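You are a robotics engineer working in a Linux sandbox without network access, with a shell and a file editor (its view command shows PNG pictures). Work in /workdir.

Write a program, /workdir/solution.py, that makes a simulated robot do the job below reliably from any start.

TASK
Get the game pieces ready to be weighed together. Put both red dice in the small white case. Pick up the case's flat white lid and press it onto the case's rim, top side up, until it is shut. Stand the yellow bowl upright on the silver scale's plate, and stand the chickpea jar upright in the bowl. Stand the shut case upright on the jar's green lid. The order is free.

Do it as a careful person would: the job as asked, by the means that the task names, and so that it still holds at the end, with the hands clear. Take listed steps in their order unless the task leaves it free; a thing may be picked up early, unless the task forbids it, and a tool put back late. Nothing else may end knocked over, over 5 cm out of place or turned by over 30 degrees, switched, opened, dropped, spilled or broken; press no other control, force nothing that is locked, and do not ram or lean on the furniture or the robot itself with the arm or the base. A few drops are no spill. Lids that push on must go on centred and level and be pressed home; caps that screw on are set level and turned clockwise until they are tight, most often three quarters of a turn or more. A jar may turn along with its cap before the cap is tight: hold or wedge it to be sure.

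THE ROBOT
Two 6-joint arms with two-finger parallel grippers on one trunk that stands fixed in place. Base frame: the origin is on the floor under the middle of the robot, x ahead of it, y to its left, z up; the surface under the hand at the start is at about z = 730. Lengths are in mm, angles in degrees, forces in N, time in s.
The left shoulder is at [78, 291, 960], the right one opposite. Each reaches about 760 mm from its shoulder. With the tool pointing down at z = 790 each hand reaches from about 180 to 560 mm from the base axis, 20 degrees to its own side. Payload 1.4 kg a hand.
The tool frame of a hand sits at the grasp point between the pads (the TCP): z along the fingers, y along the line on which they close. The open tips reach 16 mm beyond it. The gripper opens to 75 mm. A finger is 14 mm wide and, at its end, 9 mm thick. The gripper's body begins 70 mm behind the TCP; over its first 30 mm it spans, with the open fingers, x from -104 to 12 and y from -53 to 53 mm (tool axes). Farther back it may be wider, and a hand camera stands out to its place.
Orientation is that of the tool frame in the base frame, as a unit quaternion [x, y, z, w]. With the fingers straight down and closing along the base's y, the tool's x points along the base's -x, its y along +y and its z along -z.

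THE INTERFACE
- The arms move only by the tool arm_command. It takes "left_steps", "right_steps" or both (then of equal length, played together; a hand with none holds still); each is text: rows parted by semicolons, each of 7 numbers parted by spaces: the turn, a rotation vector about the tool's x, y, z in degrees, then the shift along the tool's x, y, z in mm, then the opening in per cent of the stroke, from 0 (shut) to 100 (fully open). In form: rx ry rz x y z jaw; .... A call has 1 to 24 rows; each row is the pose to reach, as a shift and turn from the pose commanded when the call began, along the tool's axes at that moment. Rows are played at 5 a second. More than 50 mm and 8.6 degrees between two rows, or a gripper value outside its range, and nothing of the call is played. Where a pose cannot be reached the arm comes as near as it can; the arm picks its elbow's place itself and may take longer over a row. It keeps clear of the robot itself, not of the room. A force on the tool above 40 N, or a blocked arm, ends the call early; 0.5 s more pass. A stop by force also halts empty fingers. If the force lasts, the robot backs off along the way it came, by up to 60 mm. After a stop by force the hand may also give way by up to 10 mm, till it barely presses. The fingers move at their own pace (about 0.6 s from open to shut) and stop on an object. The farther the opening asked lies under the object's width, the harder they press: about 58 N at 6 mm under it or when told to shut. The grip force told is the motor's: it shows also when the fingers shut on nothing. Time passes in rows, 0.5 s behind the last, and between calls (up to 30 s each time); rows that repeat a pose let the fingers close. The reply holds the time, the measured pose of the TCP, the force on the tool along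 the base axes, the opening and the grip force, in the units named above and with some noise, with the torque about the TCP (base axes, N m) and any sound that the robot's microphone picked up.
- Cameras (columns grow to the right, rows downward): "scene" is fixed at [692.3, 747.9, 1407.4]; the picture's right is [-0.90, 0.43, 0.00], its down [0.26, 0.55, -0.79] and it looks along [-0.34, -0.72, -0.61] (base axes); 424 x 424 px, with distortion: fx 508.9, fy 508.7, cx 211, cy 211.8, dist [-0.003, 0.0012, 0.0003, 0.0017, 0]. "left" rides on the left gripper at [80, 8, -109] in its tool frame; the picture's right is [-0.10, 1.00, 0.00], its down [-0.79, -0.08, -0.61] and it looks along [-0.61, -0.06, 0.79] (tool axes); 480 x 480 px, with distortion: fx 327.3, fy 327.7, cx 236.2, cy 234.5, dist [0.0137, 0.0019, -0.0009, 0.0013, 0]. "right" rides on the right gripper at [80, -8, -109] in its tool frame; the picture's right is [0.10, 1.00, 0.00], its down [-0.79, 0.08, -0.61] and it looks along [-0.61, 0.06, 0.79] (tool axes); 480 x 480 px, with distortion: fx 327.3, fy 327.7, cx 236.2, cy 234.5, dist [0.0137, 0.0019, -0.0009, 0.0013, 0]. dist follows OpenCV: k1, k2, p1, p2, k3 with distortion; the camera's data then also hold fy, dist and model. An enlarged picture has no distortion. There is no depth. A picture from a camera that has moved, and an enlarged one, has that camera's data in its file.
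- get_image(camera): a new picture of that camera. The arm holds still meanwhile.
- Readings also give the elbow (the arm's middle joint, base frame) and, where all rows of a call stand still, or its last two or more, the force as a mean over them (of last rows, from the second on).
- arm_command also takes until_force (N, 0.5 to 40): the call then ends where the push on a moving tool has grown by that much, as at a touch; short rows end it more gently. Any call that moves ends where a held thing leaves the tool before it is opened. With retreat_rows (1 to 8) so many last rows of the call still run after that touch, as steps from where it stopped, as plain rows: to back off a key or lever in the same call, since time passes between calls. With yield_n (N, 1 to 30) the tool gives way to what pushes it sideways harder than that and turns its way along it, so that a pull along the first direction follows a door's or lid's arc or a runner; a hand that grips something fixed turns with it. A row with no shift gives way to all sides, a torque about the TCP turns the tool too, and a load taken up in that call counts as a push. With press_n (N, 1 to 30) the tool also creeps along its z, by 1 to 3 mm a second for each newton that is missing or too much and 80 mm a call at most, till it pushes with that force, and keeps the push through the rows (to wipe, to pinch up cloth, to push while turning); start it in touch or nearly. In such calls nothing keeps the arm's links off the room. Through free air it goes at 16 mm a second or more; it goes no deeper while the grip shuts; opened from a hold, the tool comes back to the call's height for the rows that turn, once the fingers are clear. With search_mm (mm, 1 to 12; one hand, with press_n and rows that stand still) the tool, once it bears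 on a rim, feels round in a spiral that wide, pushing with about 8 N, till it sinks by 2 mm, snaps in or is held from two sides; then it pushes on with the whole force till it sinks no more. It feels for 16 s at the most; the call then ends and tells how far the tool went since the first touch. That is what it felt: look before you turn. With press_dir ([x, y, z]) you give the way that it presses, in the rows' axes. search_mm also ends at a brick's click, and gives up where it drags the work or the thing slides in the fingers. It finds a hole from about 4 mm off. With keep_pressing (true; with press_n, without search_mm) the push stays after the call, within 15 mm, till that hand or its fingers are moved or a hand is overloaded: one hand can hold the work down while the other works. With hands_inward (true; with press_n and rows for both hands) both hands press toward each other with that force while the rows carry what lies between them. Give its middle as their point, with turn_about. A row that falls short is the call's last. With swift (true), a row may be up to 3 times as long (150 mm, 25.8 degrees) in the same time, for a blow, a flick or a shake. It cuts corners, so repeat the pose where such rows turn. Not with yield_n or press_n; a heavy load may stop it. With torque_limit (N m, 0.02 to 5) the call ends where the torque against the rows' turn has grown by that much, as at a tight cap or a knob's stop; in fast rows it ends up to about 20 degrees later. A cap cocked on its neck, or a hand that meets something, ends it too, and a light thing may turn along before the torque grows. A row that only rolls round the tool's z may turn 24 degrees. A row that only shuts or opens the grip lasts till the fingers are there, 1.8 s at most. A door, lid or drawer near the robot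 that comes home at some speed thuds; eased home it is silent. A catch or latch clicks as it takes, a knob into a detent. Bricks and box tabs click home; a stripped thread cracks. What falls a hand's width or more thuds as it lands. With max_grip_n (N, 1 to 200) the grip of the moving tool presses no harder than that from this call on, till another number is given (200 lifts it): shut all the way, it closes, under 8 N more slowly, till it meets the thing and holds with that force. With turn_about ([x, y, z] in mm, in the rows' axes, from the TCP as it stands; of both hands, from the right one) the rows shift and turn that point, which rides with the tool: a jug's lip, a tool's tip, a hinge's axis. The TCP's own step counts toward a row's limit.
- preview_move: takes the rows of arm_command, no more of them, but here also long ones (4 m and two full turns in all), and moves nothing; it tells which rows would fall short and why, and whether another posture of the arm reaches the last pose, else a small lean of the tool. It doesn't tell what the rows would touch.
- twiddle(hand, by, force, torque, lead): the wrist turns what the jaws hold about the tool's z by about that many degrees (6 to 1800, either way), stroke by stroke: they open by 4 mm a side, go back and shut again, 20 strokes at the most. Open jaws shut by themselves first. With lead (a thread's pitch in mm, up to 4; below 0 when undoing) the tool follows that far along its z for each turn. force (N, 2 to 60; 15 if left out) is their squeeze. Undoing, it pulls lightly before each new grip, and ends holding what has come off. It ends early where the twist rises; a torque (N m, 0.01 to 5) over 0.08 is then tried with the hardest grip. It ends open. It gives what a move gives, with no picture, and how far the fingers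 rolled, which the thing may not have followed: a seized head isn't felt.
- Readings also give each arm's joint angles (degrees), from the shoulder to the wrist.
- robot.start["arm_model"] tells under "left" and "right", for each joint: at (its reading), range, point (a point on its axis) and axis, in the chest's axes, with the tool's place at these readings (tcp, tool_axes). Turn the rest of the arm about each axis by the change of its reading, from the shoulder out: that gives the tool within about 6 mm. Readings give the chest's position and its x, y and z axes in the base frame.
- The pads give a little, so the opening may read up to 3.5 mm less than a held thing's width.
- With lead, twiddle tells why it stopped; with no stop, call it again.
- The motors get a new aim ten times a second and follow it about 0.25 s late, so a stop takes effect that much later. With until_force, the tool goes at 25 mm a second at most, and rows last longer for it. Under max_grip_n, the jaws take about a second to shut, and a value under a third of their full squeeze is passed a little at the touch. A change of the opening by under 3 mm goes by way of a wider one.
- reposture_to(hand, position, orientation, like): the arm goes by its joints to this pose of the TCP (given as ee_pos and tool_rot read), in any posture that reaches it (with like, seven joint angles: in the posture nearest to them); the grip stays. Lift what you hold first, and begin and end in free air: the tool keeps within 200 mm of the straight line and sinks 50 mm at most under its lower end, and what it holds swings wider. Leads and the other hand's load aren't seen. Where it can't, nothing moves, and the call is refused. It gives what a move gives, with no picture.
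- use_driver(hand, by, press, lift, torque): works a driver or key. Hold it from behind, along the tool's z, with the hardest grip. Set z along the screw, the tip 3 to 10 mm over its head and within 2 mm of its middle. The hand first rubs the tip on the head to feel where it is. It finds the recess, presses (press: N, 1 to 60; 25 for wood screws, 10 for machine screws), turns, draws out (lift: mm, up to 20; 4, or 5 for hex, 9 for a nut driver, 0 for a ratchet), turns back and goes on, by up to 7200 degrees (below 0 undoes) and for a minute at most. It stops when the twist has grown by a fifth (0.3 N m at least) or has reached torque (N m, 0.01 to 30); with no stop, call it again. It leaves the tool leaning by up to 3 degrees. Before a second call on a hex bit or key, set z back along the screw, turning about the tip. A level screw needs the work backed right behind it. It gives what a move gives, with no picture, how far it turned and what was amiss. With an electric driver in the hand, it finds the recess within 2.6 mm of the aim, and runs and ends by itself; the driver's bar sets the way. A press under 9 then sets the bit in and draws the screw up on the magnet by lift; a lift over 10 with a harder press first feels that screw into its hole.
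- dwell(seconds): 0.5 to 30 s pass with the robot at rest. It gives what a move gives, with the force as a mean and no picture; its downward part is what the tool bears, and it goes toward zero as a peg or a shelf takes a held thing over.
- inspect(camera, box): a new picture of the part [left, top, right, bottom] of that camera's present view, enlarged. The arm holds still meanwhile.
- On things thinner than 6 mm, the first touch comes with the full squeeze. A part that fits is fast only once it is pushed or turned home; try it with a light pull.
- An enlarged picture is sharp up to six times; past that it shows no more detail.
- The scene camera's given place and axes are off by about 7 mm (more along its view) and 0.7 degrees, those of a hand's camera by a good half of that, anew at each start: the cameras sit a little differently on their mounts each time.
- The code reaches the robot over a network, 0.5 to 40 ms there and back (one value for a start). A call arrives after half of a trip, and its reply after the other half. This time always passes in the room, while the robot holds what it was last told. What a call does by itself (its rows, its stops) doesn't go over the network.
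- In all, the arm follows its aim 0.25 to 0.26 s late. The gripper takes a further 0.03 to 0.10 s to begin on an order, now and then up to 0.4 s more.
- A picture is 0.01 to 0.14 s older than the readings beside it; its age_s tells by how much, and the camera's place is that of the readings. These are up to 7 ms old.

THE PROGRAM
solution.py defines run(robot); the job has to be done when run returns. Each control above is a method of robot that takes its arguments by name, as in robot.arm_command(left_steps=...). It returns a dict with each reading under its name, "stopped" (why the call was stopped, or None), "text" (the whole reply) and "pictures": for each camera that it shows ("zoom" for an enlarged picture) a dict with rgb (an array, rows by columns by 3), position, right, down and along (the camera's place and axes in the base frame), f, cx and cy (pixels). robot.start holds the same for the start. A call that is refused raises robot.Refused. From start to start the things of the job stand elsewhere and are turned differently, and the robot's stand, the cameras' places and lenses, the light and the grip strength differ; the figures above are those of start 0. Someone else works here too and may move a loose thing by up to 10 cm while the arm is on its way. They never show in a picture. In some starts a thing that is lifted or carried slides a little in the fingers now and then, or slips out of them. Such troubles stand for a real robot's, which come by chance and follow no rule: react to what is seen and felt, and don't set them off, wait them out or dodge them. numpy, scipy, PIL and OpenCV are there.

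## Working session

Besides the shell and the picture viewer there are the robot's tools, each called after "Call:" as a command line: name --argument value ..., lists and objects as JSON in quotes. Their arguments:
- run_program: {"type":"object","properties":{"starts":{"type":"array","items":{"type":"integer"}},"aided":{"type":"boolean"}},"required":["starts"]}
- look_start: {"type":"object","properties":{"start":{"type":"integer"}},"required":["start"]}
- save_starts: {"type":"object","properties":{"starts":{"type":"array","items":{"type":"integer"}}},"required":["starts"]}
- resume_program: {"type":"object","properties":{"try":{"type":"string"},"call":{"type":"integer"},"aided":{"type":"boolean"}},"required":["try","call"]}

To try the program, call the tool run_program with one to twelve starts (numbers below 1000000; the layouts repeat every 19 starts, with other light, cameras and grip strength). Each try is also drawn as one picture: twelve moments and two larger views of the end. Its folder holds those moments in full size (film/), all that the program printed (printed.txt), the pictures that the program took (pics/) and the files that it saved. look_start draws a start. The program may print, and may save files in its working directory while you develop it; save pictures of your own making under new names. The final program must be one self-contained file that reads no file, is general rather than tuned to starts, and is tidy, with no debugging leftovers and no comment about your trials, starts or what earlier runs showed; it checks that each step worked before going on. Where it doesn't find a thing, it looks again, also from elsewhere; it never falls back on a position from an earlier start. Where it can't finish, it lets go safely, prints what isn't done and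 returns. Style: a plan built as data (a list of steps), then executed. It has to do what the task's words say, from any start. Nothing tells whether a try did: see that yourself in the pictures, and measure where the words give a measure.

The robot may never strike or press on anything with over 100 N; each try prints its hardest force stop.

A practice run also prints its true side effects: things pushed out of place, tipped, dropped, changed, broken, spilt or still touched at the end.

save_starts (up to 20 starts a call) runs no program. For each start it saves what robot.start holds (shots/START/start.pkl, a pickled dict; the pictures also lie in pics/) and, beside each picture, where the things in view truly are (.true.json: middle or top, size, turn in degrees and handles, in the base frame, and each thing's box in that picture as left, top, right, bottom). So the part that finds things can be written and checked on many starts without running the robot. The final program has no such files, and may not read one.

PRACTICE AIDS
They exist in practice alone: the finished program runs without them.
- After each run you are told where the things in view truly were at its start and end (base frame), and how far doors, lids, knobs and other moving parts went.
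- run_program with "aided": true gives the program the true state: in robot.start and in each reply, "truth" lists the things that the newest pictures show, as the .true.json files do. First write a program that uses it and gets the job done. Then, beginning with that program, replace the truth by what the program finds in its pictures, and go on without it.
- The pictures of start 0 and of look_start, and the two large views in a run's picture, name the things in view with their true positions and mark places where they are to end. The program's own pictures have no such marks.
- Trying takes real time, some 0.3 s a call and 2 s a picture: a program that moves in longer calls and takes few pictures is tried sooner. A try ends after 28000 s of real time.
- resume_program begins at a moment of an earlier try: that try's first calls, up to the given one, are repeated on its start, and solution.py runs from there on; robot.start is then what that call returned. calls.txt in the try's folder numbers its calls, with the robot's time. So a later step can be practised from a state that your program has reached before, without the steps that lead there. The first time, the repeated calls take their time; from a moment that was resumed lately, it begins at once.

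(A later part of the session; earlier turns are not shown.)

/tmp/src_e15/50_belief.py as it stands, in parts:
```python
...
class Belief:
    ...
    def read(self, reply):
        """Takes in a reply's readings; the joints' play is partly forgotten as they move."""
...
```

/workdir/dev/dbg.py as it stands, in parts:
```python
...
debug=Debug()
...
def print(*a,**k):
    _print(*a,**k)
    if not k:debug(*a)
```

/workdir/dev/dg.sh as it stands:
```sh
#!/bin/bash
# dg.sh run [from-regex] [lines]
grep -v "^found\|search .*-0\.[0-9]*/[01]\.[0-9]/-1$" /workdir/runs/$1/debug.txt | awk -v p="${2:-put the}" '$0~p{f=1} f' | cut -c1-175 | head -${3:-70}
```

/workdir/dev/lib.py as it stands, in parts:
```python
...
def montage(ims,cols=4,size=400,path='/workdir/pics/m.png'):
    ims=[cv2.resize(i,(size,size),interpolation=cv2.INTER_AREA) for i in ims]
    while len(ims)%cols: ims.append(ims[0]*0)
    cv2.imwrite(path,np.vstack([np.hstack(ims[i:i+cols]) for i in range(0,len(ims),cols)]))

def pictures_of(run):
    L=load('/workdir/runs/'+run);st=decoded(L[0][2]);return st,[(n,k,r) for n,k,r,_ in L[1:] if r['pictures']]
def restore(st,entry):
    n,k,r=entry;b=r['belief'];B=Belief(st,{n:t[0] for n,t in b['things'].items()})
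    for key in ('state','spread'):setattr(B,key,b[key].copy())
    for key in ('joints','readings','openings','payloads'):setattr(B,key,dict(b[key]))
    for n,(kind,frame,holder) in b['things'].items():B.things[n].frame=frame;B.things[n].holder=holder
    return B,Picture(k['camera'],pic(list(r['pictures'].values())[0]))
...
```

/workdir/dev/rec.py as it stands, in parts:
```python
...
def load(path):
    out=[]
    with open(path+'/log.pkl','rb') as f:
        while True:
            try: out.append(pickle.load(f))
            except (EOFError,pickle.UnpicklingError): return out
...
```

```bash
cd /workdir && dev/dg.sh 027_start129 'stand the bowl' 190
```

```text
stand the bowl on the scale
pick bowl right [409.    5.  776.8  -3.1  16.9 -11.9  -1.8]
   #55 r bowl+0.82/0.8/3 scale+0.90/0.5/3
   #56 r bowl+0.85/0.5/1
  at grasp [-0.2  0.3  0.9  0.1  0.4 -0.3] [ 0.9 -0.1  2.6]
  width 4.2
   #57 r bowl+0.78/0.5/4
   #58 r bowl+0.64/0.5/3 scale+0.85/0.4/6
   #59 s bowl+0.87/0.8/7 scale+0.94/0.7/5
   #60 r bowl+0.62/0.5/3
   lower 11 [-1.3 -1.4 -5.1 -0.4  0.3 -0.1] [-6.  -2.3  0.3]
   bear 1 1.0 [3.5 1.1 4. ] []
   #61 r bowl+0.85/0.4/2
   #62 s bowl+0.99/0.9/4 scale+0.92/0.8/4
  stands [-2.3  1.2  0.7] 0.6
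   #63 s bowl+0.96/0.9/2 jar+0.86/1.0/1 case+0.66/0.9/0 scale+0.90/0.8/3
stand the jar in the bowl
pick jar left [481.7  -1.4 837.1   2.3  -0.  -31.    0. ]
   #64 l jar+0.77/0.8/13
   #65 l jar+0.86/0.8/3
  at grasp [-0.9 -0.  -1.   0.  -0.2 -0. ] [-3.9 -0.2 -1. ]
  width 55.3
   #66 l jar+0.77/0.7/2
   #67 l jar+0.85/0.7/0
   #68 s bowl+0.98/1.0/2 jar+0.99/0.8/4
   #69 s bowl+0.99/0.8/2 jar+0.78/0.8/1
   #70 l jar+0.94/0.7/1
   lower 9 [ 0.  -0.4 -0.2 -0.1 -0.  -0.3] [-9.8  5.3 -1.3]
   bear 2 3.6 [-1.1  0.8  3.5] ['snap']
   #71 l bowl+0.76/0.3/2 jar+0.91/0.8/1
   #72 s bowl+1.00/1.0/2 jar+0.77/1.0/3
  stands [ 2.9 -0.  -0.4] 0.9
   #73 s bowl+1.00/1.0/4 jar+0.67/1.0/2 case+0.59/0.4/0 scale+0.94/0.8/2
stand the case on the jar
pick case right [422.9  37.3 791.1  22.1   0.  -31.   -0. ]
   #74 r bowl+0.68/0.4/0 jar+0.65/0.5/4 case+0.74/1.0/3 scale+0.82/0.8/3
   #75 r bowl+0.57/0.3/1 case+0.76/1.0/1 scale+0.97/0.6/2
  at grasp [ 0.9 -0.4  0.7  0.1  0.1 -0. ] [ 1.4 -0.6  0.9]
  HEARD pop
  width 37.4
   #76 r case-0.39/0.8/-1 scale+0.54/0.7/4
   #77 r case+0.53/0.8/10
   #78 r jar+0.79/0.7/4 case-0.40/0.8/-1
   #79 r case-0.42/0.8/-1 (again)-0.43/0.8/-1
   #80 s jar+0.70/0.9/2 case+0.75/0.9/12
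   #81 r case-0.45/0.8/-1
   #82 r case-0.48/0.8/-1 (again)-0.52/0.8/-1
   lower 10 [-0.1 -0.1 -0.2  0.  -0.1  0.2] [-2.8 -0.7  1.1]
   bear 1 18.2 [-1.3 -0.1  1.1] []
  trouble: the case did not come down where it should
   #83 s bowl+1.00/0.9/1 jar+0.79/0.9/2 case-0.36/0.8/-1 scale+0.88/0.7/2
stand the case on the jar
   #84 r jar+0.86/0.7/5 case-0.39/0.8/-1
   #85 r case+0.55/0.8/3
   #86 s jar+0.71/0.9/1 case+0.73/0.8/6
   #87 r jar+0.90/0.3/4 case+0.52/0.8/3
   lower 7 [ 0.8  0.2 -7.2 -0.1  0.1  0. ] [-5.8 -1.9  0.4]
   bear 1 12.4 [-0.5  0.1  2. ] []
   #88 r jar+0.74/0.4/1 case-0.43/1.0/-1
   #88 r case-0.43/1.0/-1 jar+0.74/0.4/1
   #88 r case-0.55/1.0/-1
   #88 r case-0.55/1.0/-1
   #89 r case-0.38/1.0/-1 (again)-0.42/1.0/-1
   #90 s jar+0.66/0.9/0 case-0.13/1.0/-1 (again)+0.86/1.0/42
  stands [29.8 -1.3 -2.3] 2.8
  trouble: the case stands badly on the jar
   #91 s bowl+1.00/0.9/2 jar+0.60/0.6/2 case-0.48/1.0/-1 scale+0.89/0.8/2
   #92 s case+0.73/1.0/14
stand the case on the jar
pick case right [680.6  21.3 923.9  11.2  -2.5 -33.6   0.8]
   #93 r case-0.19/0.9/-1
   #94 r case-0.24/0.9/-1 (again)-0.45/0.9/-1
   #95 s case+0.73/1.0/12
   #96 r jar+0.63/0.4/3 case-0.14/0.9/-1
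   #96 r case-0.23/0.9/-1 jar+0.63/0.4/3
   #96 r jar+0.72/0.5/0 case-0.25/0.9/-1
   #96 r case-0.48/0.9/-1 jar+0.72/0.5/0
   #97 r case-0.13/0.9/-1 (again)-0.22/0.9/-1
   #98 s case+0.73/1.0/11
  at grasp [-0.3 -0.9 -0.1 -0.2 -0.2  0.2] [-5.  -1.8  0.4]
  width 0.1
  trouble: the case is not where it was
   #99 s bowl+0.89/1.0/2 jar+0.64/1.0/2 scale+0.89/0.8/2
   #100 r 
   #101 r case-0.23/0.9/-1 (again)-0.28/0.9/-1
   #101 r 
   #102 r search case+0.69/1.0/2
stand the case on the jar
  trouble: no grip takes the case to the jar
   #103 s bowl+0.89/0.8/2 jar+0.71/0.9/1 case-0.35/1.0/-1 scale+0.88/0.8/2
   #104 s case-0.22/1.0/-1 (again)-0.24/1.0/-1
   #105 s case-0.25/1.0/-1 (again)-0.24/1.0/-1
   #107 s search case+0.87/1.0/38
stand the case on the jar
pick case right [681.3  21.3 935.9  11.8  -0.  -37.    0. ]
   #108 r case-0.20/0.9/-1
   #109 r case-0.21/0.9/-1 (again)-0.22/0.9/-1
   #110 s case-0.50/1.0/-1 (again)+0.89/1.0/34
   #111 r case-0.26/0.9/-1
   #112 r case-0.24/0.9/-1 (again)-0.45/0.9/-1
   #113 s case-0.46/1.0/-1 (again)+0.87/1.0/34
  at grasp [-0.4  0.1  1.  -0.1  0.1 -0.1] [1.3 0.1 1.2]
  width 0.0
  trouble: the case is not where it was
   #114 s bowl+0.89/1.0/3 jar+0.63/1.0/1 scale+0.89/0.8/2
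   #115 r 
   #116 r case-0.19/0.9/-1 (again)-0.50/0.9/-1
   #117 r search case+0.57/0.5/5
   #118 r search case+0.64/0.4/4
   #120 s bowl+0.89/1.0/2 jar+0.62/1.0/1 scale+0.89/0.8/2
   #121 s case+0.90/1.0/33
stand the case on the jar
pick case right [681.4  21.3 935.9  11.9  -0.  -37.    0. ]
   #122 r case-0.25/0.9/-1
   #123 r case-0.12/0.9/-1 (again)-0.49/0.9/-1
   #124 s case+0.48/1.0/3
   #125 r case-0.19/0.9/-1
   #126 r case-0.17/0.9/-1 (again)-0.23/0.9/-1
   #127 s case+0.47/1.0/3
  at grasp [-0.9 -0.4 -0.6 -0.3  0.3 -0.3] [-7.1 -3.  -0.5]
  width 0.0
  trouble: the case is not where it was
   #128 s bowl+0.89/1.0/3 jar+0.64/1.0/1 scale+0.89/0.8/1
   #129 r 
   #130 r case-0.12/0.9/-1 (again)-0.26/0.9/-1
   #132 r search case+0.64/0.6/1
   #133 r search case+0.58/0.5/4
   #134 s bowl+0.89/1.0/2 jar+0.66/1.0/1 scale+0.89/0.8/1
   #135 s case+0.90/1.0/32
not done: stand the case on the jar
```

View /workdir/runs/027_start129/film.png

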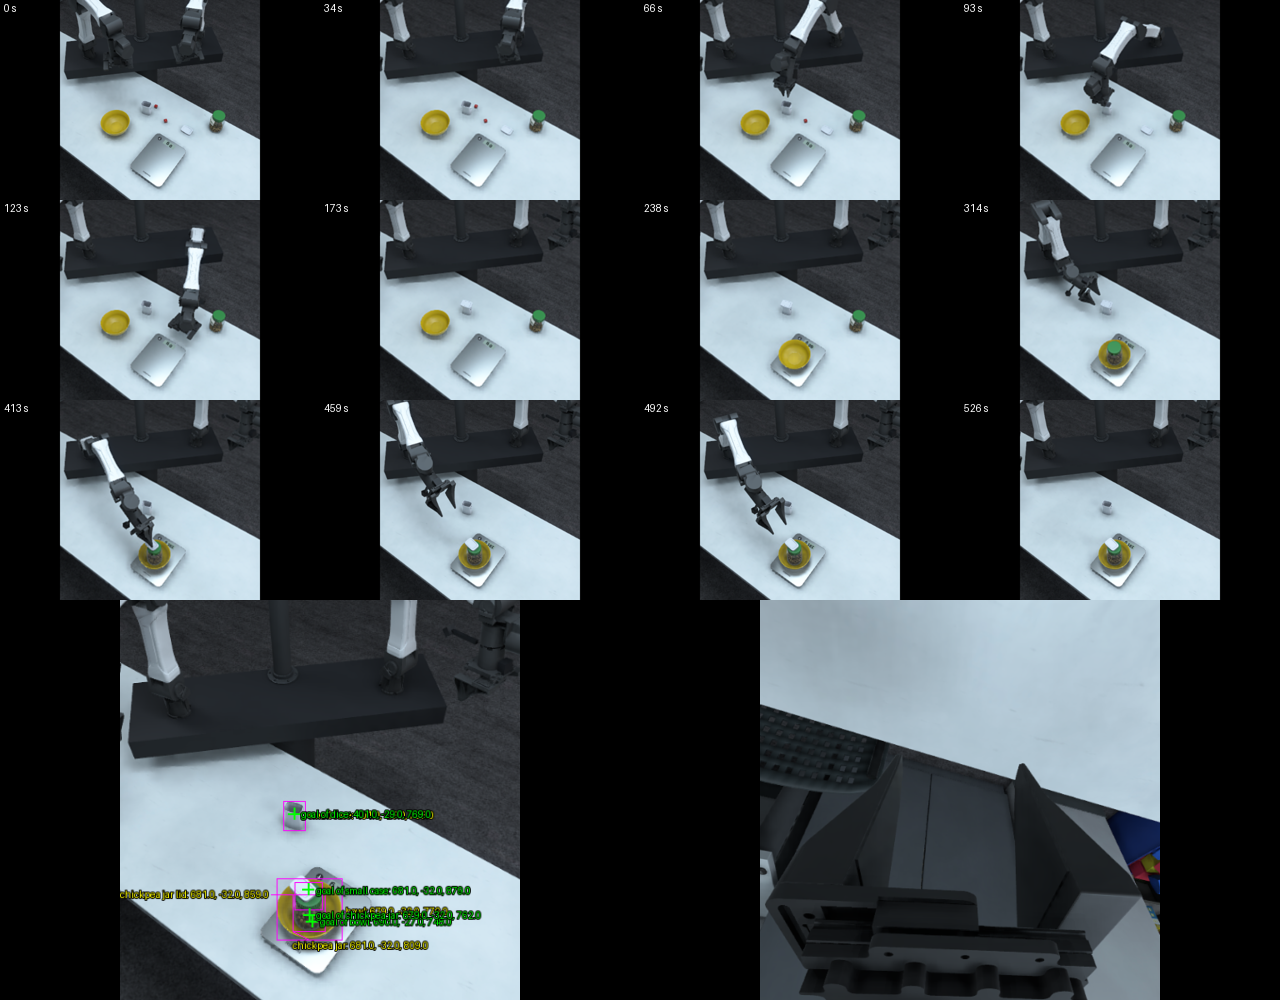

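```bash
cd /workdir && grep -l "HEARD pop" runs/*/debug.txt; cat src/20_shapes.py | head -100; grep -n "FINGER\|PAD" src/*.py | head -20; cat dev/t_o4.py; grep -n -B3 -A3 "pop" runs/027_start129/calls.txt | cut -c1-400
```

```text
runs/027_start129/debug.txt
# ---------------------------------------------------------------- shapes

# An edge to look for. kind: "solid" is the outline of the points' hull, "face" a loop on an
# upward face, "brow" the near half of such a loop and "line" an open line. sign: 1 where the
# colour is stronger inside, -1 where it is weaker, 0 where it may be either, 2 for a groove.
# contrast: how many times stronger than the faintest edges it is sure to be.
Edge = namedtuple("Edge", "kind points colour sign contrast", defaults=[1])
# period: the turn after which it looks the same; roughness: how many times less than usual a fit is trusted.
Shape = namedtuple("Shape", "edges hulls radius height period roughness", defaults=[1])

CASE_HEIGHT, LID_HEIGHT, JAR_HEIGHT, BOWL_HEIGHT, SCALE_HEIGHT = 71.0, 9.5, 111.0, 56.0, 18.0
LID_SEAT = 65.0          # height of a shut lid's lower edge over the case's foot
BOWL_RADIUS, BOWL_FLOOR = 69.4, 7.0
JAR_RADIUS = 33.8
LYING = pose(turn([0, 90, 0]), [-JAR_HEIGHT / 2, 0, JAR_RADIUS])          # the jar on its side
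PLATE_MIDDLE = np.array([0.0, 17.5, SCALE_HEIGHT])


def lid_edges(z):
    skirt = np.vstack([ring(27.1, 19.0, 10.4, z), ring(27.6, 19.5, 10.9, z + 1),
                       ring(27.6, 19.5, 10.9, z + 8), ring(27.3, 19.2, 10.4, z + 9.2)])
    return [Edge("solid", skirt, "grey", 0),
            Edge("brow", ring(27.6, 19.35, 10.4, z + LID_HEIGHT), "grey", 1),
            Edge("face", ring(20.35, 14.4, 8.3, z + 9.1), "grey", 2)]


def make_shapes():
    body = np.vstack([ring(22.1, 15.2, 8.2, 0), ring(23.1, 16.2, 9.2, 2), ring(23.1, 16.2, 9.2, 68)])
    collar = np.vstack([ring(24, 17, 9.5, 64.5), ring(24, 17, 9.5, CASE_HEIGHT - 0.3)])
    lid, shut = lid_edges(0), lid_edges(LID_SEAT)
    plate = np.vstack([ring(85, 110, 20, 10.2), ring(85, 110, 20, 17), ring(84.3, 109.4, 19, 18)])
    bowl = np.vstack([circle(r, z, steps=72) for r, z in
                      ((BOWL_RADIUS, BOWL_HEIGHT), (64.5, 40), (59.9, 25), (45, 12), (28, 0))])
    cap = np.vstack([circle(27.5, 92.5), circle(28.6, 96), circle(28.6, 110), circle(28.2, JAR_HEIGHT)])
    glass = np.vstack([circle(30.8, 0), circle(JAR_RADIUS, 4), circle(JAR_RADIUS, 78)])
    die = np.vstack([box([-1, 1], [-1, 1], [-1, 1]) * (6.0 + 1.8 * axis) for axis in np.eye(3)]) + 8 * UP
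    return {
        "case": Shape([Edge("face", ring(22, 15.45, 8.5, CASE_HEIGHT), "grey", -1, 5), Edge("solid", body, "grey", 0)],
                      [planes_of(body), planes_of(collar)], 27, CASE_HEIGHT, 180),
        "lid": Shape(lid, [planes_of(lid[0].points)], 32, LID_HEIGHT, 180),
        "shut case": Shape(shut + [Edge("solid", body, "grey", 0)],
                           [planes_of(body), planes_of(shut[0].points)], 32, LID_SEAT + LID_HEIGHT, 180),
        "scale": Shape([Edge("solid", plate, "grey", 0),
                        Edge("face", ring(30.1, 12.1, 0.5, 18, -0.8, -85.7, 2), "grey", 0),
                        Edge("face", circle(9.3, 20, 55.1, -86, 24), "grey", 0)],
                       [planes_of(plate)], 132, SCALE_HEIGHT, 360, 2.5),
        "bowl": Shape([Edge("solid", bowl, "yellow", 1)], [planes_of(bowl[::3])], 70, BOWL_HEIGHT, 0),
        "jar": Shape([Edge("solid", cap, "green", 1), Edge("brow", circle(28.2, JAR_HEIGHT), "grey", 1),
                      Edge("solid", glass, "grey", 0)],
                     [planes_of(cap[::2]), planes_of(glass[::2], circle(28, 90, steps=24))], 34, JAR_HEIGHT, 0),
        "die": Shape([Edge("solid", die, "dark red", 1)], [planes_of(die)], 11, 16, 90),
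    }


SHAPES = make_shapes()

# The gripper in tool axes; a finger's y is counted from its pad.
FINGER_INNER = np.array([[-36, 0, -26], [-27, 0, -12], [-17, 0, 3], [-5, 0, 16], [3, 0, 17]], float)
FINGER_OUTER = np.array([[6, 2.2, 17], [6, 4, 6], [6, 7, -11], [6, 11, -23], [6, 17, -38]], float)
FINGER_CUTS = [[[7, 0, 17], [7, 3, 17], [-6, 0, 17], [-6, 3, 17]],
               [[7, 0, -11], [7, 7, -11], [-28, 0, -11], [-28, 6, -11]],
               [[8, 0, -42], [8, 19, -42], [-62, 0, -42], [-62, 15, -42]],
               [[9, 0, -62], [9, 27, -62], [-96, 0, -54], [-96, 17, -54]]]
FINGER = [np.array(lower + upper, float) for lower, upper in zip(FINGER_CUTS, FINGER_CUTS[1:])]
PALM = box([-104, 13], [-56, 56], [-104, -63])
WRIST = box([-80, -10], [-35, 35], [-275, -104])
HAND_CAMERA = np.array([[x, y, z] for end in ([(20, -134), (20, -116)], [(110, -128), (94, -101)])
                        for y in (-22, 22) for x, z in end], float)
FINGER_HULLS = {sign: [planes_of(part * [1, sign, 1]) for part in FINGER] for sign in (-1, 1)}
PALM_HULL, WRIST_HULL, CAMERA_HULL = planes_of(PALM), planes_of(WRIST), planes_of(HAND_CAMERA)
LINK_HULL = planes_of(box([-38, 38], [-38, 38], [-30, 295]))
# The beam that carries the shoulders, and the parts of a hand that the robot keeps away from it.
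BEAM_FRONT, BEAM_END, BEAM_BOTTOM, BEAM_TOP, BEAM_MARGIN = 160.0, 432.0, 790.0, 855.0, 12.0
BEAM_HULL = planes_of(box([-200, BEAM_FRONT], [-BEAM_END, BEAM_END], [BEAM_BOTTOM, BEAM_TOP]))
HAND_OUTLINE = np.vstack([skin(box([-90, 8], [-53, 53], [-107, -45]), 25), skin(WRIST, 40),
                          skin(box([30, 88], [-16, 16], [-130, -110]), 30), box([-8, 8], [-35, 35], [-15, 16])])


def beam_gap(points):
    x, y, z = points.T
    outside = np.c_[x - BEAM_FRONT, np.abs(y) - BEAM_END, np.maximum(z - BEAM_TOP, BEAM_BOTTOM - z)]
    return (np.linalg.norm(np.maximum(outside, 0), axis=1) + np.minimum(outside.max(1), 0)).min()


def open_fingers(opening):
    """The outlines of both fingers as their own camera sees them, dark on a lighter ground."""
    line = np.vstack([FINGER_INNER, FINGER_OUTER]) + [0, opening / 2, 0]
    return Shape([Edge("line", line, "grey", -1), Edge("line", (line * [1, -1, 1])[::-1], "grey", -1)],
                 [], 50, 0, 0)


def hand_skin(opening):
    """Points on a hand, and the gap that each has to keep beyond the fingers' own."""
    fingers = np.vstack([skin(FINGER[0], 9), skin(FINGER[1], 13), skin(FINGER[2], 17)]) + [0, opening / 2, 0]
    body = np.vstack([skin(PALM, 26), skin(WRIST, 30), skin(HAND_CAMERA, 20)])
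    points = np.vstack([fingers, fingers * [1, -1, 1], body])
    return points, np.clip((5 - points[:, 2]) / 8, 0, 10)
src/20_shapes.py:58:FINGER_INNER = np.array([[-36, 0, -26], [-27, 0, -12], [-17, 0, 3], [-5, 0, 16], [3, 0, 17]], float)
src/20_shapes.py:59:FINGER_OUTER = np.array([[6, 2.2, 17], [6, 4, 6], [6, 7, -11], [6, 11, -23], [6, 17, -38]], float)
src/20_shapes.py:60:FINGER_CUTS = [[[7, 0, 17], [7, 3, 17], [-6, 0, 17], [-6, 3, 17]],
src/20_shapes.py:64:FINGER = [np.array(lower + upper, float) for lower, upper in zip(FINGER_CUTS, FINGER_CUTS[1:])]
src/20_shapes.py:69:FINGER_HULLS = {sign: [planes_of(part * [1, sign, 1]) for part in FINGER] for sign in (-1, 1)}
src/20_shapes.py:87:    line = np.vstack([FINGER_INNER, FINGER_OUTER]) + [0, opening / 2, 0]
src/20_shapes.py:94:    fingers = np.vstack([skin(FINGER[0], 9), skin(FINGER[1], 13), skin(FINGER[2], 17)]) + [0, opening / 2, 0]
src/50_belief.py:177:        tips = np.vstack([(FINGER[0] + [0, self.openings[side] / 2, 0]) * [1, sign, 1] for sign in (-1, 1)])
src/50_belief.py:204:                           for sign, hulls in FINGER_HULLS.items() for planes in hulls]
src/70_eyes.py:10:FINGERS_SEEN = 0.7
src/70_eyes.py:25:        self.unsure = {side for side in SIDES if not belief.sight(self.views[side], side, FINGERS_SEEN)}
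src/70_eyes.py:37:        if camera in self.unsure and self.belief.sight(picture, camera, FINGERS_SEEN):
src/75_grips.py:6:PAD = np.array([-2.0, 0.0, 10.0])
src/75_grips.py:15:            frame = shifted(frame, UP * height - apply(frame, PAD))
src/75_grips.py:16:            frame = shifted(frame, UP * max(0, clearance - apply(frame, FINGER[0])[:, 2].min()))
src/75_grips.py:29:                frame = upright([0, 0, 0], azimuth) @ wall @ shifted(slope, -apply(slope, PAD))
from lib import *
# t_o4.py run '[(idx,name)]': raw fit with per-edge goodness
import types
st,P=pictures_of(sys.argv[1]);ims=[]
for j,name in eval(sys.argv[2]):
    B,p=restore(st,P[j]);sh,fr,sl,sc=B.expectation(p.camera,name);B.loosen(name,.25*STANDING);sp=sl@B.spread@sl.T
    v=B.sight(p,name);fit=debug.last[0];print(j,name,v,debug.last[1:],'sd',np.sqrt(np.diag(sp)),'fit',twist_between(fr,fit.frame),round(fit.quality,2),fit.count,round(fit.share,2))
    zoom=p.focus[0]/fit.frame[2,3]
    for t in traces_of(p,sh,fit.frame,sc)[0]:
        o,w=p.offsets(t,max(2,.8*zoom),.8);print('    ',t.edge.kind,len(o),round(((w>0)&(abs(o)<.55*max(2,.8*zoom))).mean(),2),np.median(w).round(2))
    a=closeup(B,p,name,560,fit.frame);cv2.putText(a,f'{j} {name}',(5,25),0,.8,(0,0,255),2);ims+=[a]
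montage(ims,3,520)
```

```bash
cd /workdir && python3 - <<'E'
import re,glob
rows=[]
for f in sorted(glob.glob('runs/02*/debug.txt')):
    t=open(f).read()
    for m in re.finditer(r'pick case (\w+) \[(.*?)\].*?at grasp \[(.*?)\].*?width (\S+)',t,re.S):
        p=[float(x) for x in m[2].split()]
        rows.append((round(60+p[5]),p[2],float(m[4]),f.split('/')[1],m[3],'POP' if 'pop' in m[0] else ''))
for r in sorted(rows):print(*r)
E
```

```text
23 800.1 39.8 025_start108  0.1  0.7  1.4 -0.  -0.1  0.1 
23 800.1 40.6 020_start51  0.4 -0.3 -0.1 -0.1 -0.1  0.  
23 800.1 57.1 026_start113  0.4 -0.4  0.   0.2 -0.4 -0.  
23 800.1 57.2 021_start79 -0.4  0.5 -1.1  0.3  0.2  0.  
23 935.9 0.0 027_start129 -0.4  0.1  1.  -0.1  0.1 -0.1 
23 935.9 0.0 027_start129 -0.9 -0.4 -0.6 -0.3  0.3 -0.3 
23 936.0 57.2 026_start113 -1.3  0.5 -0.3  0.1  0.2  0.1 
26 923.9 0.1 027_start129 -0.3 -0.9 -0.1 -0.2 -0.2  0.2 
29 791.1 37.4 027_start129  0.9 -0.4  0.7  0.1  0.1 -0.  POP
29 791.1 39.6 020_start53  0.6  1.3 -0.1 -0.2 -0.3 -0.2 
29 791.1 39.7 025_start110  0.8  0.1 -1.   0.2 -0.3  0.1 
29 791.1 40.0 020_start56  0.2  0.3  0.7  0.2  0.2 -0.1 
29 791.1 56.5 027_start127  0.   1.3 -0.3  0.1 -0.1 -0.1 
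29 791.1 56.8 026_start117  0.2 -0.3  0.8  0.1 -0.3 -0.4 
29 926.7 56.6 026_start117 -0.4  0.8  1.5 -0.1 -0.2 -0.  
34 927.9 39.8 026_start115 -0.1 -0.3 -0.2  0.3  0.2 -0.1 
35 792.1 39.7 026_start112  0.9 -0.2  0.1 -0.2 -0.3  0.3 
35 792.1 39.8 020_start60 -0.2  0.5 -1.2 -0.  -0.1  0.2 
35 792.1 39.8 022_start1 -0.2  0.5 -0.5 -0.1 -0.2  0.2 
35 792.1 39.8 025_start100  0.9 -0.7 -0.1 -0.  -0.2  0.1 
35 792.1 39.8 027_start119 -0.2 -0.3 -1.2  0.2 -0.2 -0.1 
35 792.1 40.0 022_start3  0.3 -0.9 -1.2 -0.1 -0.   0.2 
35 792.1 40.1 020_start58 -1.  -0.9 -0.2 -0.1  0.1 -0.2 
35 792.1 40.2 021_start81  0.1 -0.2  0.8  0.1 -0.   0.3 
35 792.1 40.2 027_start128 -0.6 -0.2  0.1  0.2  0.1 -0.1 
35 792.1 40.3 026_start115 -2.3 -0.5 -1.3 -0.3  0.2 -0.  
35 792.1 40.4 025_start109  0.7  0.  -1.5 -0.4 -0.  -0.2 
35 928.9 40.3 026_start112 -0.   0.4 -1.1 -0.2 -0.2  0.2 
42 793.2 40.2 020_start57  0.8 -0.2 -1.  -0.3 -0.1 -0.  
42 793.2 40.3 021_start76  0.8 -0.1  0.8  0.3 -0.5 -0.  
42 793.2 40.3 026_start114  1.2  0.2  0.6 -0.1 -0.2 -0.2 
42 793.2 40.5 021_start80 -1.2 -0.8 -0.6  0.1  0.2  0.5 
42 793.2 56.8 027_start125  0.5 -0.1 -1.5  0.   0.3 -0.  
42 793.2 56.9 021_start87  1.4  0.3  0.1  0.2 -0.5 -0.1 
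42 793.2 56.9 025_start106 -1.2  0.  -0.4 -0.1  0.1  0.1 
42 793.2 57.0 020_start55  0.6 -0.2  0.6  0.3  0.   0.2 
42 930.0 40.0 026_start114 -0.4  0.4 -0.2 -0.2 -0.1  0.1 
50 794.4 39.9 027_start120 -0.9 -0.6  1.3 -0.2  0.3 -0.1 
50 794.4 40.1 025_start105 -0.5 -0.3  0.3 -0.  -0.2 -0.1 
50 794.4 40.2 020_start44 -0.   0.4  0.5  0.3 -0.  -0.1 
50 794.4 40.2 025_start111  0.8  0.  -1.1 -0.1 -0.1 -0.1 
50 794.4 40.3 020_start48  0.3 -0.2  0.8  0.1 -0.  -0.  
50 794.4 40.3 021_start82 -0.1  0.4 -0.2  0.1 -0.1  0.8 
50 794.4 40.3 027_start118 -0.3 -1.2 -0.9 -0.2  0.1 -0.4 
50 794.4 40.5 022_start16 -0.9 -0.4 -0.8 -0.2  0.   0.2 
50 794.4 40.6 027_start124 -0.4 -0.5  0.6  0.2  0.1 -0.1 
50 794.4 40.8 021_start86  1.1 -0.3  1.2 -0.  -0.2 -0.4 
50 794.4 56.4 022_start2 0.2 0.3 0.9 0.1 0.1 0.2 
50 794.4 57.2 026_start116  0.2  0.6  0.2  0.3 -0.1 -0.1 
50 794.4 57.4 021_start78  1.2 -0.   0.2 -0.7 -0.7 -0.1 
60 795.7 40.2 021_start83 -0.7 -0.2  0.6 -0.3 -0.3  0.  
60 795.7 40.2 021_start85 -0.2 -0.6  0.9 -0.1 -0.1  0.  
60 795.7 40.2 025_start107  0.4  0.1  0.8 -0.3 -0.1  0.2 
60 795.7 40.3 020_start47 -0.5  0.2  0.  -0.  -0.1 -0.  
60 795.7 40.3 022_start12 -0.8 -0.9  0.2  0.1  0.3  0.1 
60 795.7 40.3 025_start102  0.5  0.4 -0.7  0.3  0.1  0.1 
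60 795.7 40.3 027_start121 -1.  -0.7 -0.7 -0.1  0.1 -0.1 
60 795.7 40.4 020_start40 -0.9 -0.5  1.6  0.   0.1 -0.1 
60 795.7 40.4 027_start123 -0.9 -0.3 -0.6 -0.   0.1 -0.  
60 795.7 40.5 020_start50 -0.1  0.8 -0.2  0.1 -0.1  0.  
60 795.7 40.5 025_start104 -0.6  0.2 -0.1  0.   0.1 -0.1 
60 795.7 40.5 027_start126  0.  -0.8 -0.8 -0.1  0.2  0.1 
70 796.7 40.3 021_start84 -1.1 -0.2 -1.1 -0.   0.4  0.1 
70 796.7 40.3 022_start8  0.1  1.   0.9  0.1 -0.1 -0.2 
70 796.7 40.4 025_start103 -0.   0.   0.6 -0.1  0.1 -0.2 
70 796.7 40.5 022_start8  0.4  0.9 -0.3  0.2 -0.4  0.2 
70 796.7 40.6 027_start122 -0.9 -0.1 -1.  -0.   0.2 -0.2 
```

```bash
cd /workdir && python3 - <<'E'
import re,glob
w=[]
for f in sorted(glob.glob('runs/02[57]*/debug.txt')):
    t=open(f).read()
    w+=[float(m[1]) for m in re.finditer(r'pick lid.*?width (\S+)',t,re.S)]
print(sorted(w))
E
cat dev/calls.py; cat dev/lib.py | head -60; cd dev; python3 - <<'E'
from rec import *
L=load('/workdir/runs/027_start129')
for i,(n,k,r,note) in enumerate(L):
    if r.get('heard'): print(i,n,r['heard'])
E
```

```text
[39.9, 40.0, 40.0, 40.1, 40.1, 40.2, 40.2, 40.2, 40.2, 40.2, 40.2, 40.3, 40.3, 40.3, 40.3, 40.4, 56.7, 56.8, 56.9, 57.0, 57.0, 57.2, 57.2, 57.3]
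from lib import *
# calls.py run first last : the calls of a run, briefly
L=load('/workdir/runs/'+sys.argv[1]);n=0
a,b=(int(sys.argv[2]),int(sys.argv[3])) if len(sys.argv)>2 else (0,10**6)
for i,(name,k,r,_) in enumerate(L):
    if i and r['pictures']:n+=1
    bad='out of reach' in r.get('text','') or r.get('stopped')
    if len(sys.argv)<=2:
        if bad and i:print(i,[ (s,len(v.split(';'))) for s,v in k.items() if 'steps' in s],r['stopped'],r['text'][:420].replace('\n',' '))
    elif a<=i<=b:
        if name!='arm_command':print(i,name,k.get('camera'),'#',n-1);continue
        side='left' if 'left_steps' in k else 'right';rows=k[side+'_steps'].split(';')
        print(i,side[0],len(rows),'|',rows[-1],'|',np.array(r[side+'_ee_pos']),np.array(r[side+'_ft_force']),r[side+'_gripper_width'],np.array(r[side+'_joint angles'])[MOVING].round(),'BAD' if bad else '')
import glob,sys,os
sys.path.insert(0,'/workdir/dev')
for f in sorted(glob.glob('/workdir/src/*.py')): exec(compile(open(f).read(),f,'exec'))
exec(open('/workdir/dev/dbg.py').read().split('_print=')[0]);debug.quiet=True
from rec import load,pic
import pickle
np.set_printoptions(precision=2,suppress=True,linewidth=170)
NAMES={'small case':'case','small case lid':'lid','bowl':'bowl','chickpea jar lid':'jar','dice':'die','kitchen scale pan':'scale'}
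ALL={'bowl':'bowl','jar':'jar','scale':'scale','die 1':'die','die 2':'die','case':'case','lid':'lid'}
def truth_poses(truth):
    out={}
    for t in truth:
        if t['name'] in NAMES:
            n=NAMES[t['name']];p=np.array(t.get('centre',t.get('top')),float);R=turn([0,0,t['yaw']]);p[2]=730
            if n=='scale':p=p-R@[0,17.5,0]
            if n=='die':n='die 2' if 'die 1' in out else 'die 1'
            out[n]=pose(R,p)
    return out
def decoded(r): return {**r,'pictures':{c:pic(p) for c,p in r['pictures'].items()}}
def overlay(B,P,names=None):
    im=P.rgb[:,:,::-1].copy()
    for n in names or [n for n,t in B.things.items() if t.frame is not None]:
        sh=open_fingers(B.openings[n]) if n in SIDES else B.things[n].shape
        fr=inverse(B.camera(P.camera)[0])@B.pose(n)
        for t in traces_of(P,sh,fr,B.screens(P.camera,n),60)[0]:
            for u in t.pixels: cv2.circle(im,(int(u[0]*16),int(u[1]*16)),10,(255,0,255),-1,cv2.LINE_AA,4)
    return im
def montage(ims,cols=4,size=400,path='/workdir/pics/m.png'):
    ims=[cv2.resize(i,(size,size),interpolation=cv2.INTER_AREA) for i in ims]
    while len(ims)%cols: ims.append(ims[0]*0)
    cv2.imwrite(path,np.vstack([np.hstack(ims[i:i+cols]) for i in range(0,len(ims),cols)]))

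def pictures_of(run):
    L=load('/workdir/runs/'+run);st=decoded(L[0][2]);return st,[(n,k,r) for n,k,r,_ in L[1:] if r['pictures']]
def restore(st,entry):
    n,k,r=entry;b=r['belief'];B=Belief(st,{n:t[0] for n,t in b['things'].items()})
    for key in ('state','spread'):setattr(B,key,b[key].copy())
    for key in ('joints','readings','openings','payloads'):setattr(B,key,dict(b[key]))
    for n,(kind,frame,holder) in b['things'].items():B.things[n].frame=frame;B.things[n].holder=holder
    return B,Picture(k['camera'],pic(list(r['pictures'].values())[0]))
def closeup(B,P,name,size=480,fit=None):
    sh=open_fingers(B.openings[name]) if name in SIDES else B.things[name].shape
    fr=inverse(B.camera(P.camera)[0])@B.pose(name) if fit is None else fit
    c=apply(fr,UP*sh.height/2);u=P.project(c);r=1.25*np.hypot(sh.radius,sh.height/2)*P.focus[0]/c[2];k=size/2/r
    im=cv2.warpAffine(P.rgb[:,:,::-1],np.array([[k,0,size/2-k*u[0]],[0,k,size/2-k*u[1]]]),(size,size),flags=cv2.INTER_CUBIC)
    for t in traces_of(P,sh,fr,B.screens(P.camera,name),50)[0]:
        for v in (t.pixels-u)*k+size/2: cv2.circle(im,(int(v[0]*16),int(v[1]*16)),16,(255,0,255),-1,cv2.LINE_AA,4)
    return im
def job_at(run,j):
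    """A Job with the belief logged at picture j, and no robot."""
    import types
    st,P=pictures_of(run);J=Job(types.SimpleNamespace(start=st));B,p=restore(st,P[j]);J.belief=J.eyes.belief=B
    for a in J.arms.values():a.belief=B;a.aim=B.readings[a.side]
    for n,t in B.things.items():
        if t.holder:J.working=J.arms[t.holder];J.working.load=n
        if t.frame is not None:J.ground.append(B.pose(n)[:2,3])
    return J
128 arm_command snap
250 arm_command pop
```

```bash
cd /workdir/dev && python3 calls.py 027_start129 238 256 | cut -c1-200; python3 - <<'E'
from lib import *
L=load('/workdir/runs/027_start129')
print(L[250][2]['text'][:1200])
for i,(n,k,r,note) in enumerate(L):
    if 'snap' in str(r.get('heard')) : print(i)
st,P=pictures_of('027_start129')
ims=[]
for j in (74,75,76,77):
    B,p=restore(st,P[j]);ims.append(p.rgb[:,:,::-1].copy())
montage(ims,2,640)
E
cd ..; dev/dg.sh 027_start129 'press the lid' 30
```

```text
238 r 2 | 0.00 0.00 0.00 0.00 0.00 0.00 84.00 | [ 264.4 -435.5  998.8] [-0.1  0.3  0. ] 63.1 [-33.  -4. 103.  72.  89.  -7.] 
239 r 21 | -50.12 -42.65 -75.16 82.53 344.70 157.85 84.00 | [ 366.9 -103.4  831.9] [ 0.5 -1.   2.6] 63.1 [ 21.  13. 152. -39.  57. -24.] 
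240 get_image right # 74
241 r 4 | -1.02 0.29 0.07 2.11 3.68 30.63 84.00 | [370.8 -80.4 812.3] [-1.7 -2.1  2. ] 63.1 [ 24.  20. 149. -43.  58. -23.] 
242 r 2 | 0.74 -0.40 -0.03 -2.00 -4.55 1.48 84.00 | [376.3 -79.4 813.6] [-2.6 -1.2  2.5] 63.1 [ 24.  21. 148. -44.  58. -22.] 
243 get_image right # 75
244 r 2 | 0.58 0.18 0.23 -1.29 -0.97 1.51 84.00 | [378.  -78.9 813.8] [-1.1 -0.7  1.3] 63.1 [ 24.  21. 148. -43.  59. -22.] 
245 r 10 | 0.17 0.06 -0.28 0.65 -1.26 50.55 84.00 | [402.4 -42.5 789.9] [-1.3 -2.7  2.7] 63.1 [ 29.  32. 139. -47.  63. -19.] 
246 r 2 | -0.30 -0.02 -0.15 1.09 1.45 0.63 84.00 | [403.  -41.3 789.2] [-1.1 -1.6  2.4] 63.1 [ 29.  32. 139. -47.  63. -19.] 
247 r 2 | -0.13 0.02 -0.01 1.14 1.39 -0.57 84.00 | [402.8 -41.4 788.7] [-0.5 -0.9  2.3] 63.1 [ 29.  32. 139. -47.  63. -19.] 
248 r 2 | -0.19 -0.03 0.03 0.72 1.27 -0.64 84.00 | [402.1 -40.4 788.6] [0.9 0.3 1.7] 63.1 [ 29.  32. 139. -47.  63. -19.] 
249 r 2 | -0.06 0.03 0.09 0.90 0.40 -1.04 84.00 | [400.  -41.2 787.6] [ 1.4 -0.6  0.9] 63.1 [ 29.  32. 139. -48.  63. -19.] 
250 r 4 | 0.00 0.00 0.00 0.00 0.00 0.00 0.00 | [400.8 -40.8 788.8] [-0.3 -0.4  1.3] 37.4 [ 29.  32. 139. -48.  63. -19.] 
251 r 6 | -0.00 0.01 0.01 -30.31 -1.65 -16.95 0.00 | [399.2 -41.9 816.4] [ 1.2  1.2 -2.8] 37.4 [ 29.  25. 139. -40.  63. -19.] 
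252 r 2 | 0.03 -0.43 -0.18 -5.85 -1.29 -1.33 0.00 | [399.5 -41.4 821.1] [ 1.6  0.5 -2. ] 37.4 [ 29.  24. 139. -40.  63. -19.] 
253 get_image right # 76
254 inspect right # 77
255 r 10 | 35.19 2.59 19.18 -147.10 -133.48 25.07 0.00 | [557.9 -19.8 949.2] [-1.  -2.6  0.4] 37.2 [ 32.  29.  94.  -3. 100.   3.] 
256 get_image right # 78
time: 324.1
left_ee_pos: [257.0, 453.2, 1005.8]
left_tool_rot: [-0.241, 0.962, 0.056, 0.118]
left_ft_force: [2.4, 0.7, 0.5]
left_mean force: [2.2, 1.33, 1.29]
left_torque: [-0.03, -0.03, -0.04]
left_gripper_width: 74.4
left_gripper_force: 0.1
left_joint angles: [-35.9, -9.0, 0.0, 106.3, 67.7, 90.9, -7.9]
left_elbow: [42.5, 286.8, 1224.9]
right_ee_pos: [400.8, -40.8, 788.8]
right_tool_rot: [-0.45, 0.737, 0.244, 0.441]
right_ft_force: [-0.3, -0.4, 1.3]
right_mean force: [0.52, -0.2, 2.16]
right_torque: [-0.06, 0.03, 0.01]
right_gripper_width: 37.4
right_gripper_force: 58.2
right_joint angles: [28.9, 32.2, 0.0, 139.4, -48.0, 63.0, -19.2]
right_elbow: [200.5, -223.8, 1182.4]
right joints allow a turn about the tool's z of: [140.0, -100.0]
chest position: [0.2, -0.1, 959.7]
chest axes: [[1.0, 0.0, 0.0], [0.0, 1.0, 0.0], [0.0, 0.0, 1.0]]
heard: pop
128
press the lid onto the case
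pick lid left [507.5 -17.7 748.3 -27.    0.   22.    0. ]
   #40 l lid+0.94/1.0/2 scale+0.69/0.6/1
   #41 l lid+0.67/1.0/0
   #42 l lid+0.75/1.0/1 scale+0.57/0.3/1
   #43 l lid+0.69/1.0/1
  at grasp [-0.  -0.   0.6  0.   0.1  0.1] [-5.9  1.9  0.9]
   bear 3 3.5 [-1.   0.9  6.1] []
   touch -3.6
  width 57.2
   #44 l lid+0.62/1.0/2 scale+0.78/0.4/1
   #45 l lid+0.65/1.0/1
   #46 l bowl+0.92/0.5/0 case+0.91/1.0/4 lid+0.65/1.0/1 scale+0.82/0.8/4
   #47 l case+0.86/1.0/1 lid+0.68/1.0/1
   #48 l bowl+0.94/0.6/0 case+0.80/0.7/2 lid+0.64/1.0/1 scale+0.72/0.8/2
   #49 l case+0.80/0.7/3 lid+0.60/1.0/0
   #50 s case+0.53/0.3/2
   #51 l bowl+0.88/0.5/0 case+0.72/0.6/1 lid+0.64/1.0/0 scale+0.87/0.6/3
   #52 l case+0.83/0.6/3 lid+0.64/1.0/1
   lower 7 [-0.9  0.7  0.3  0.2  0.1 -0. ] [ 0.8 -1.1  2.1]
  HEARD snap
   bear 5 5.8 [-1.8  0.4  9.1] ['snap']
   rocked 0.3 [0. 0. 0.]
   lower 1 [ 0.8  0.7  4.   0.2 -0.2 -0. ] [-1.8  0.4  9.1]
   bear 1 0.4 [-2.5  3.3 10.6] ['snap']
   #53 l bowl+0.87/0.6/1 case+0.83/1.0/1 scale+0.87/0.6/2
   #54 s bowl+0.83/1.0/0 jar+0.91/1.0/1 case+0.60/0.7/1 scale+0.92/1.0/4
stand the bowl on the scale
pick bowl right [409.    5.  776.8  -3.1  16.9 -11.9  -1.8]
   #55 r bowl+0.82/0.8/3 scale+0.90/0.5/3
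```

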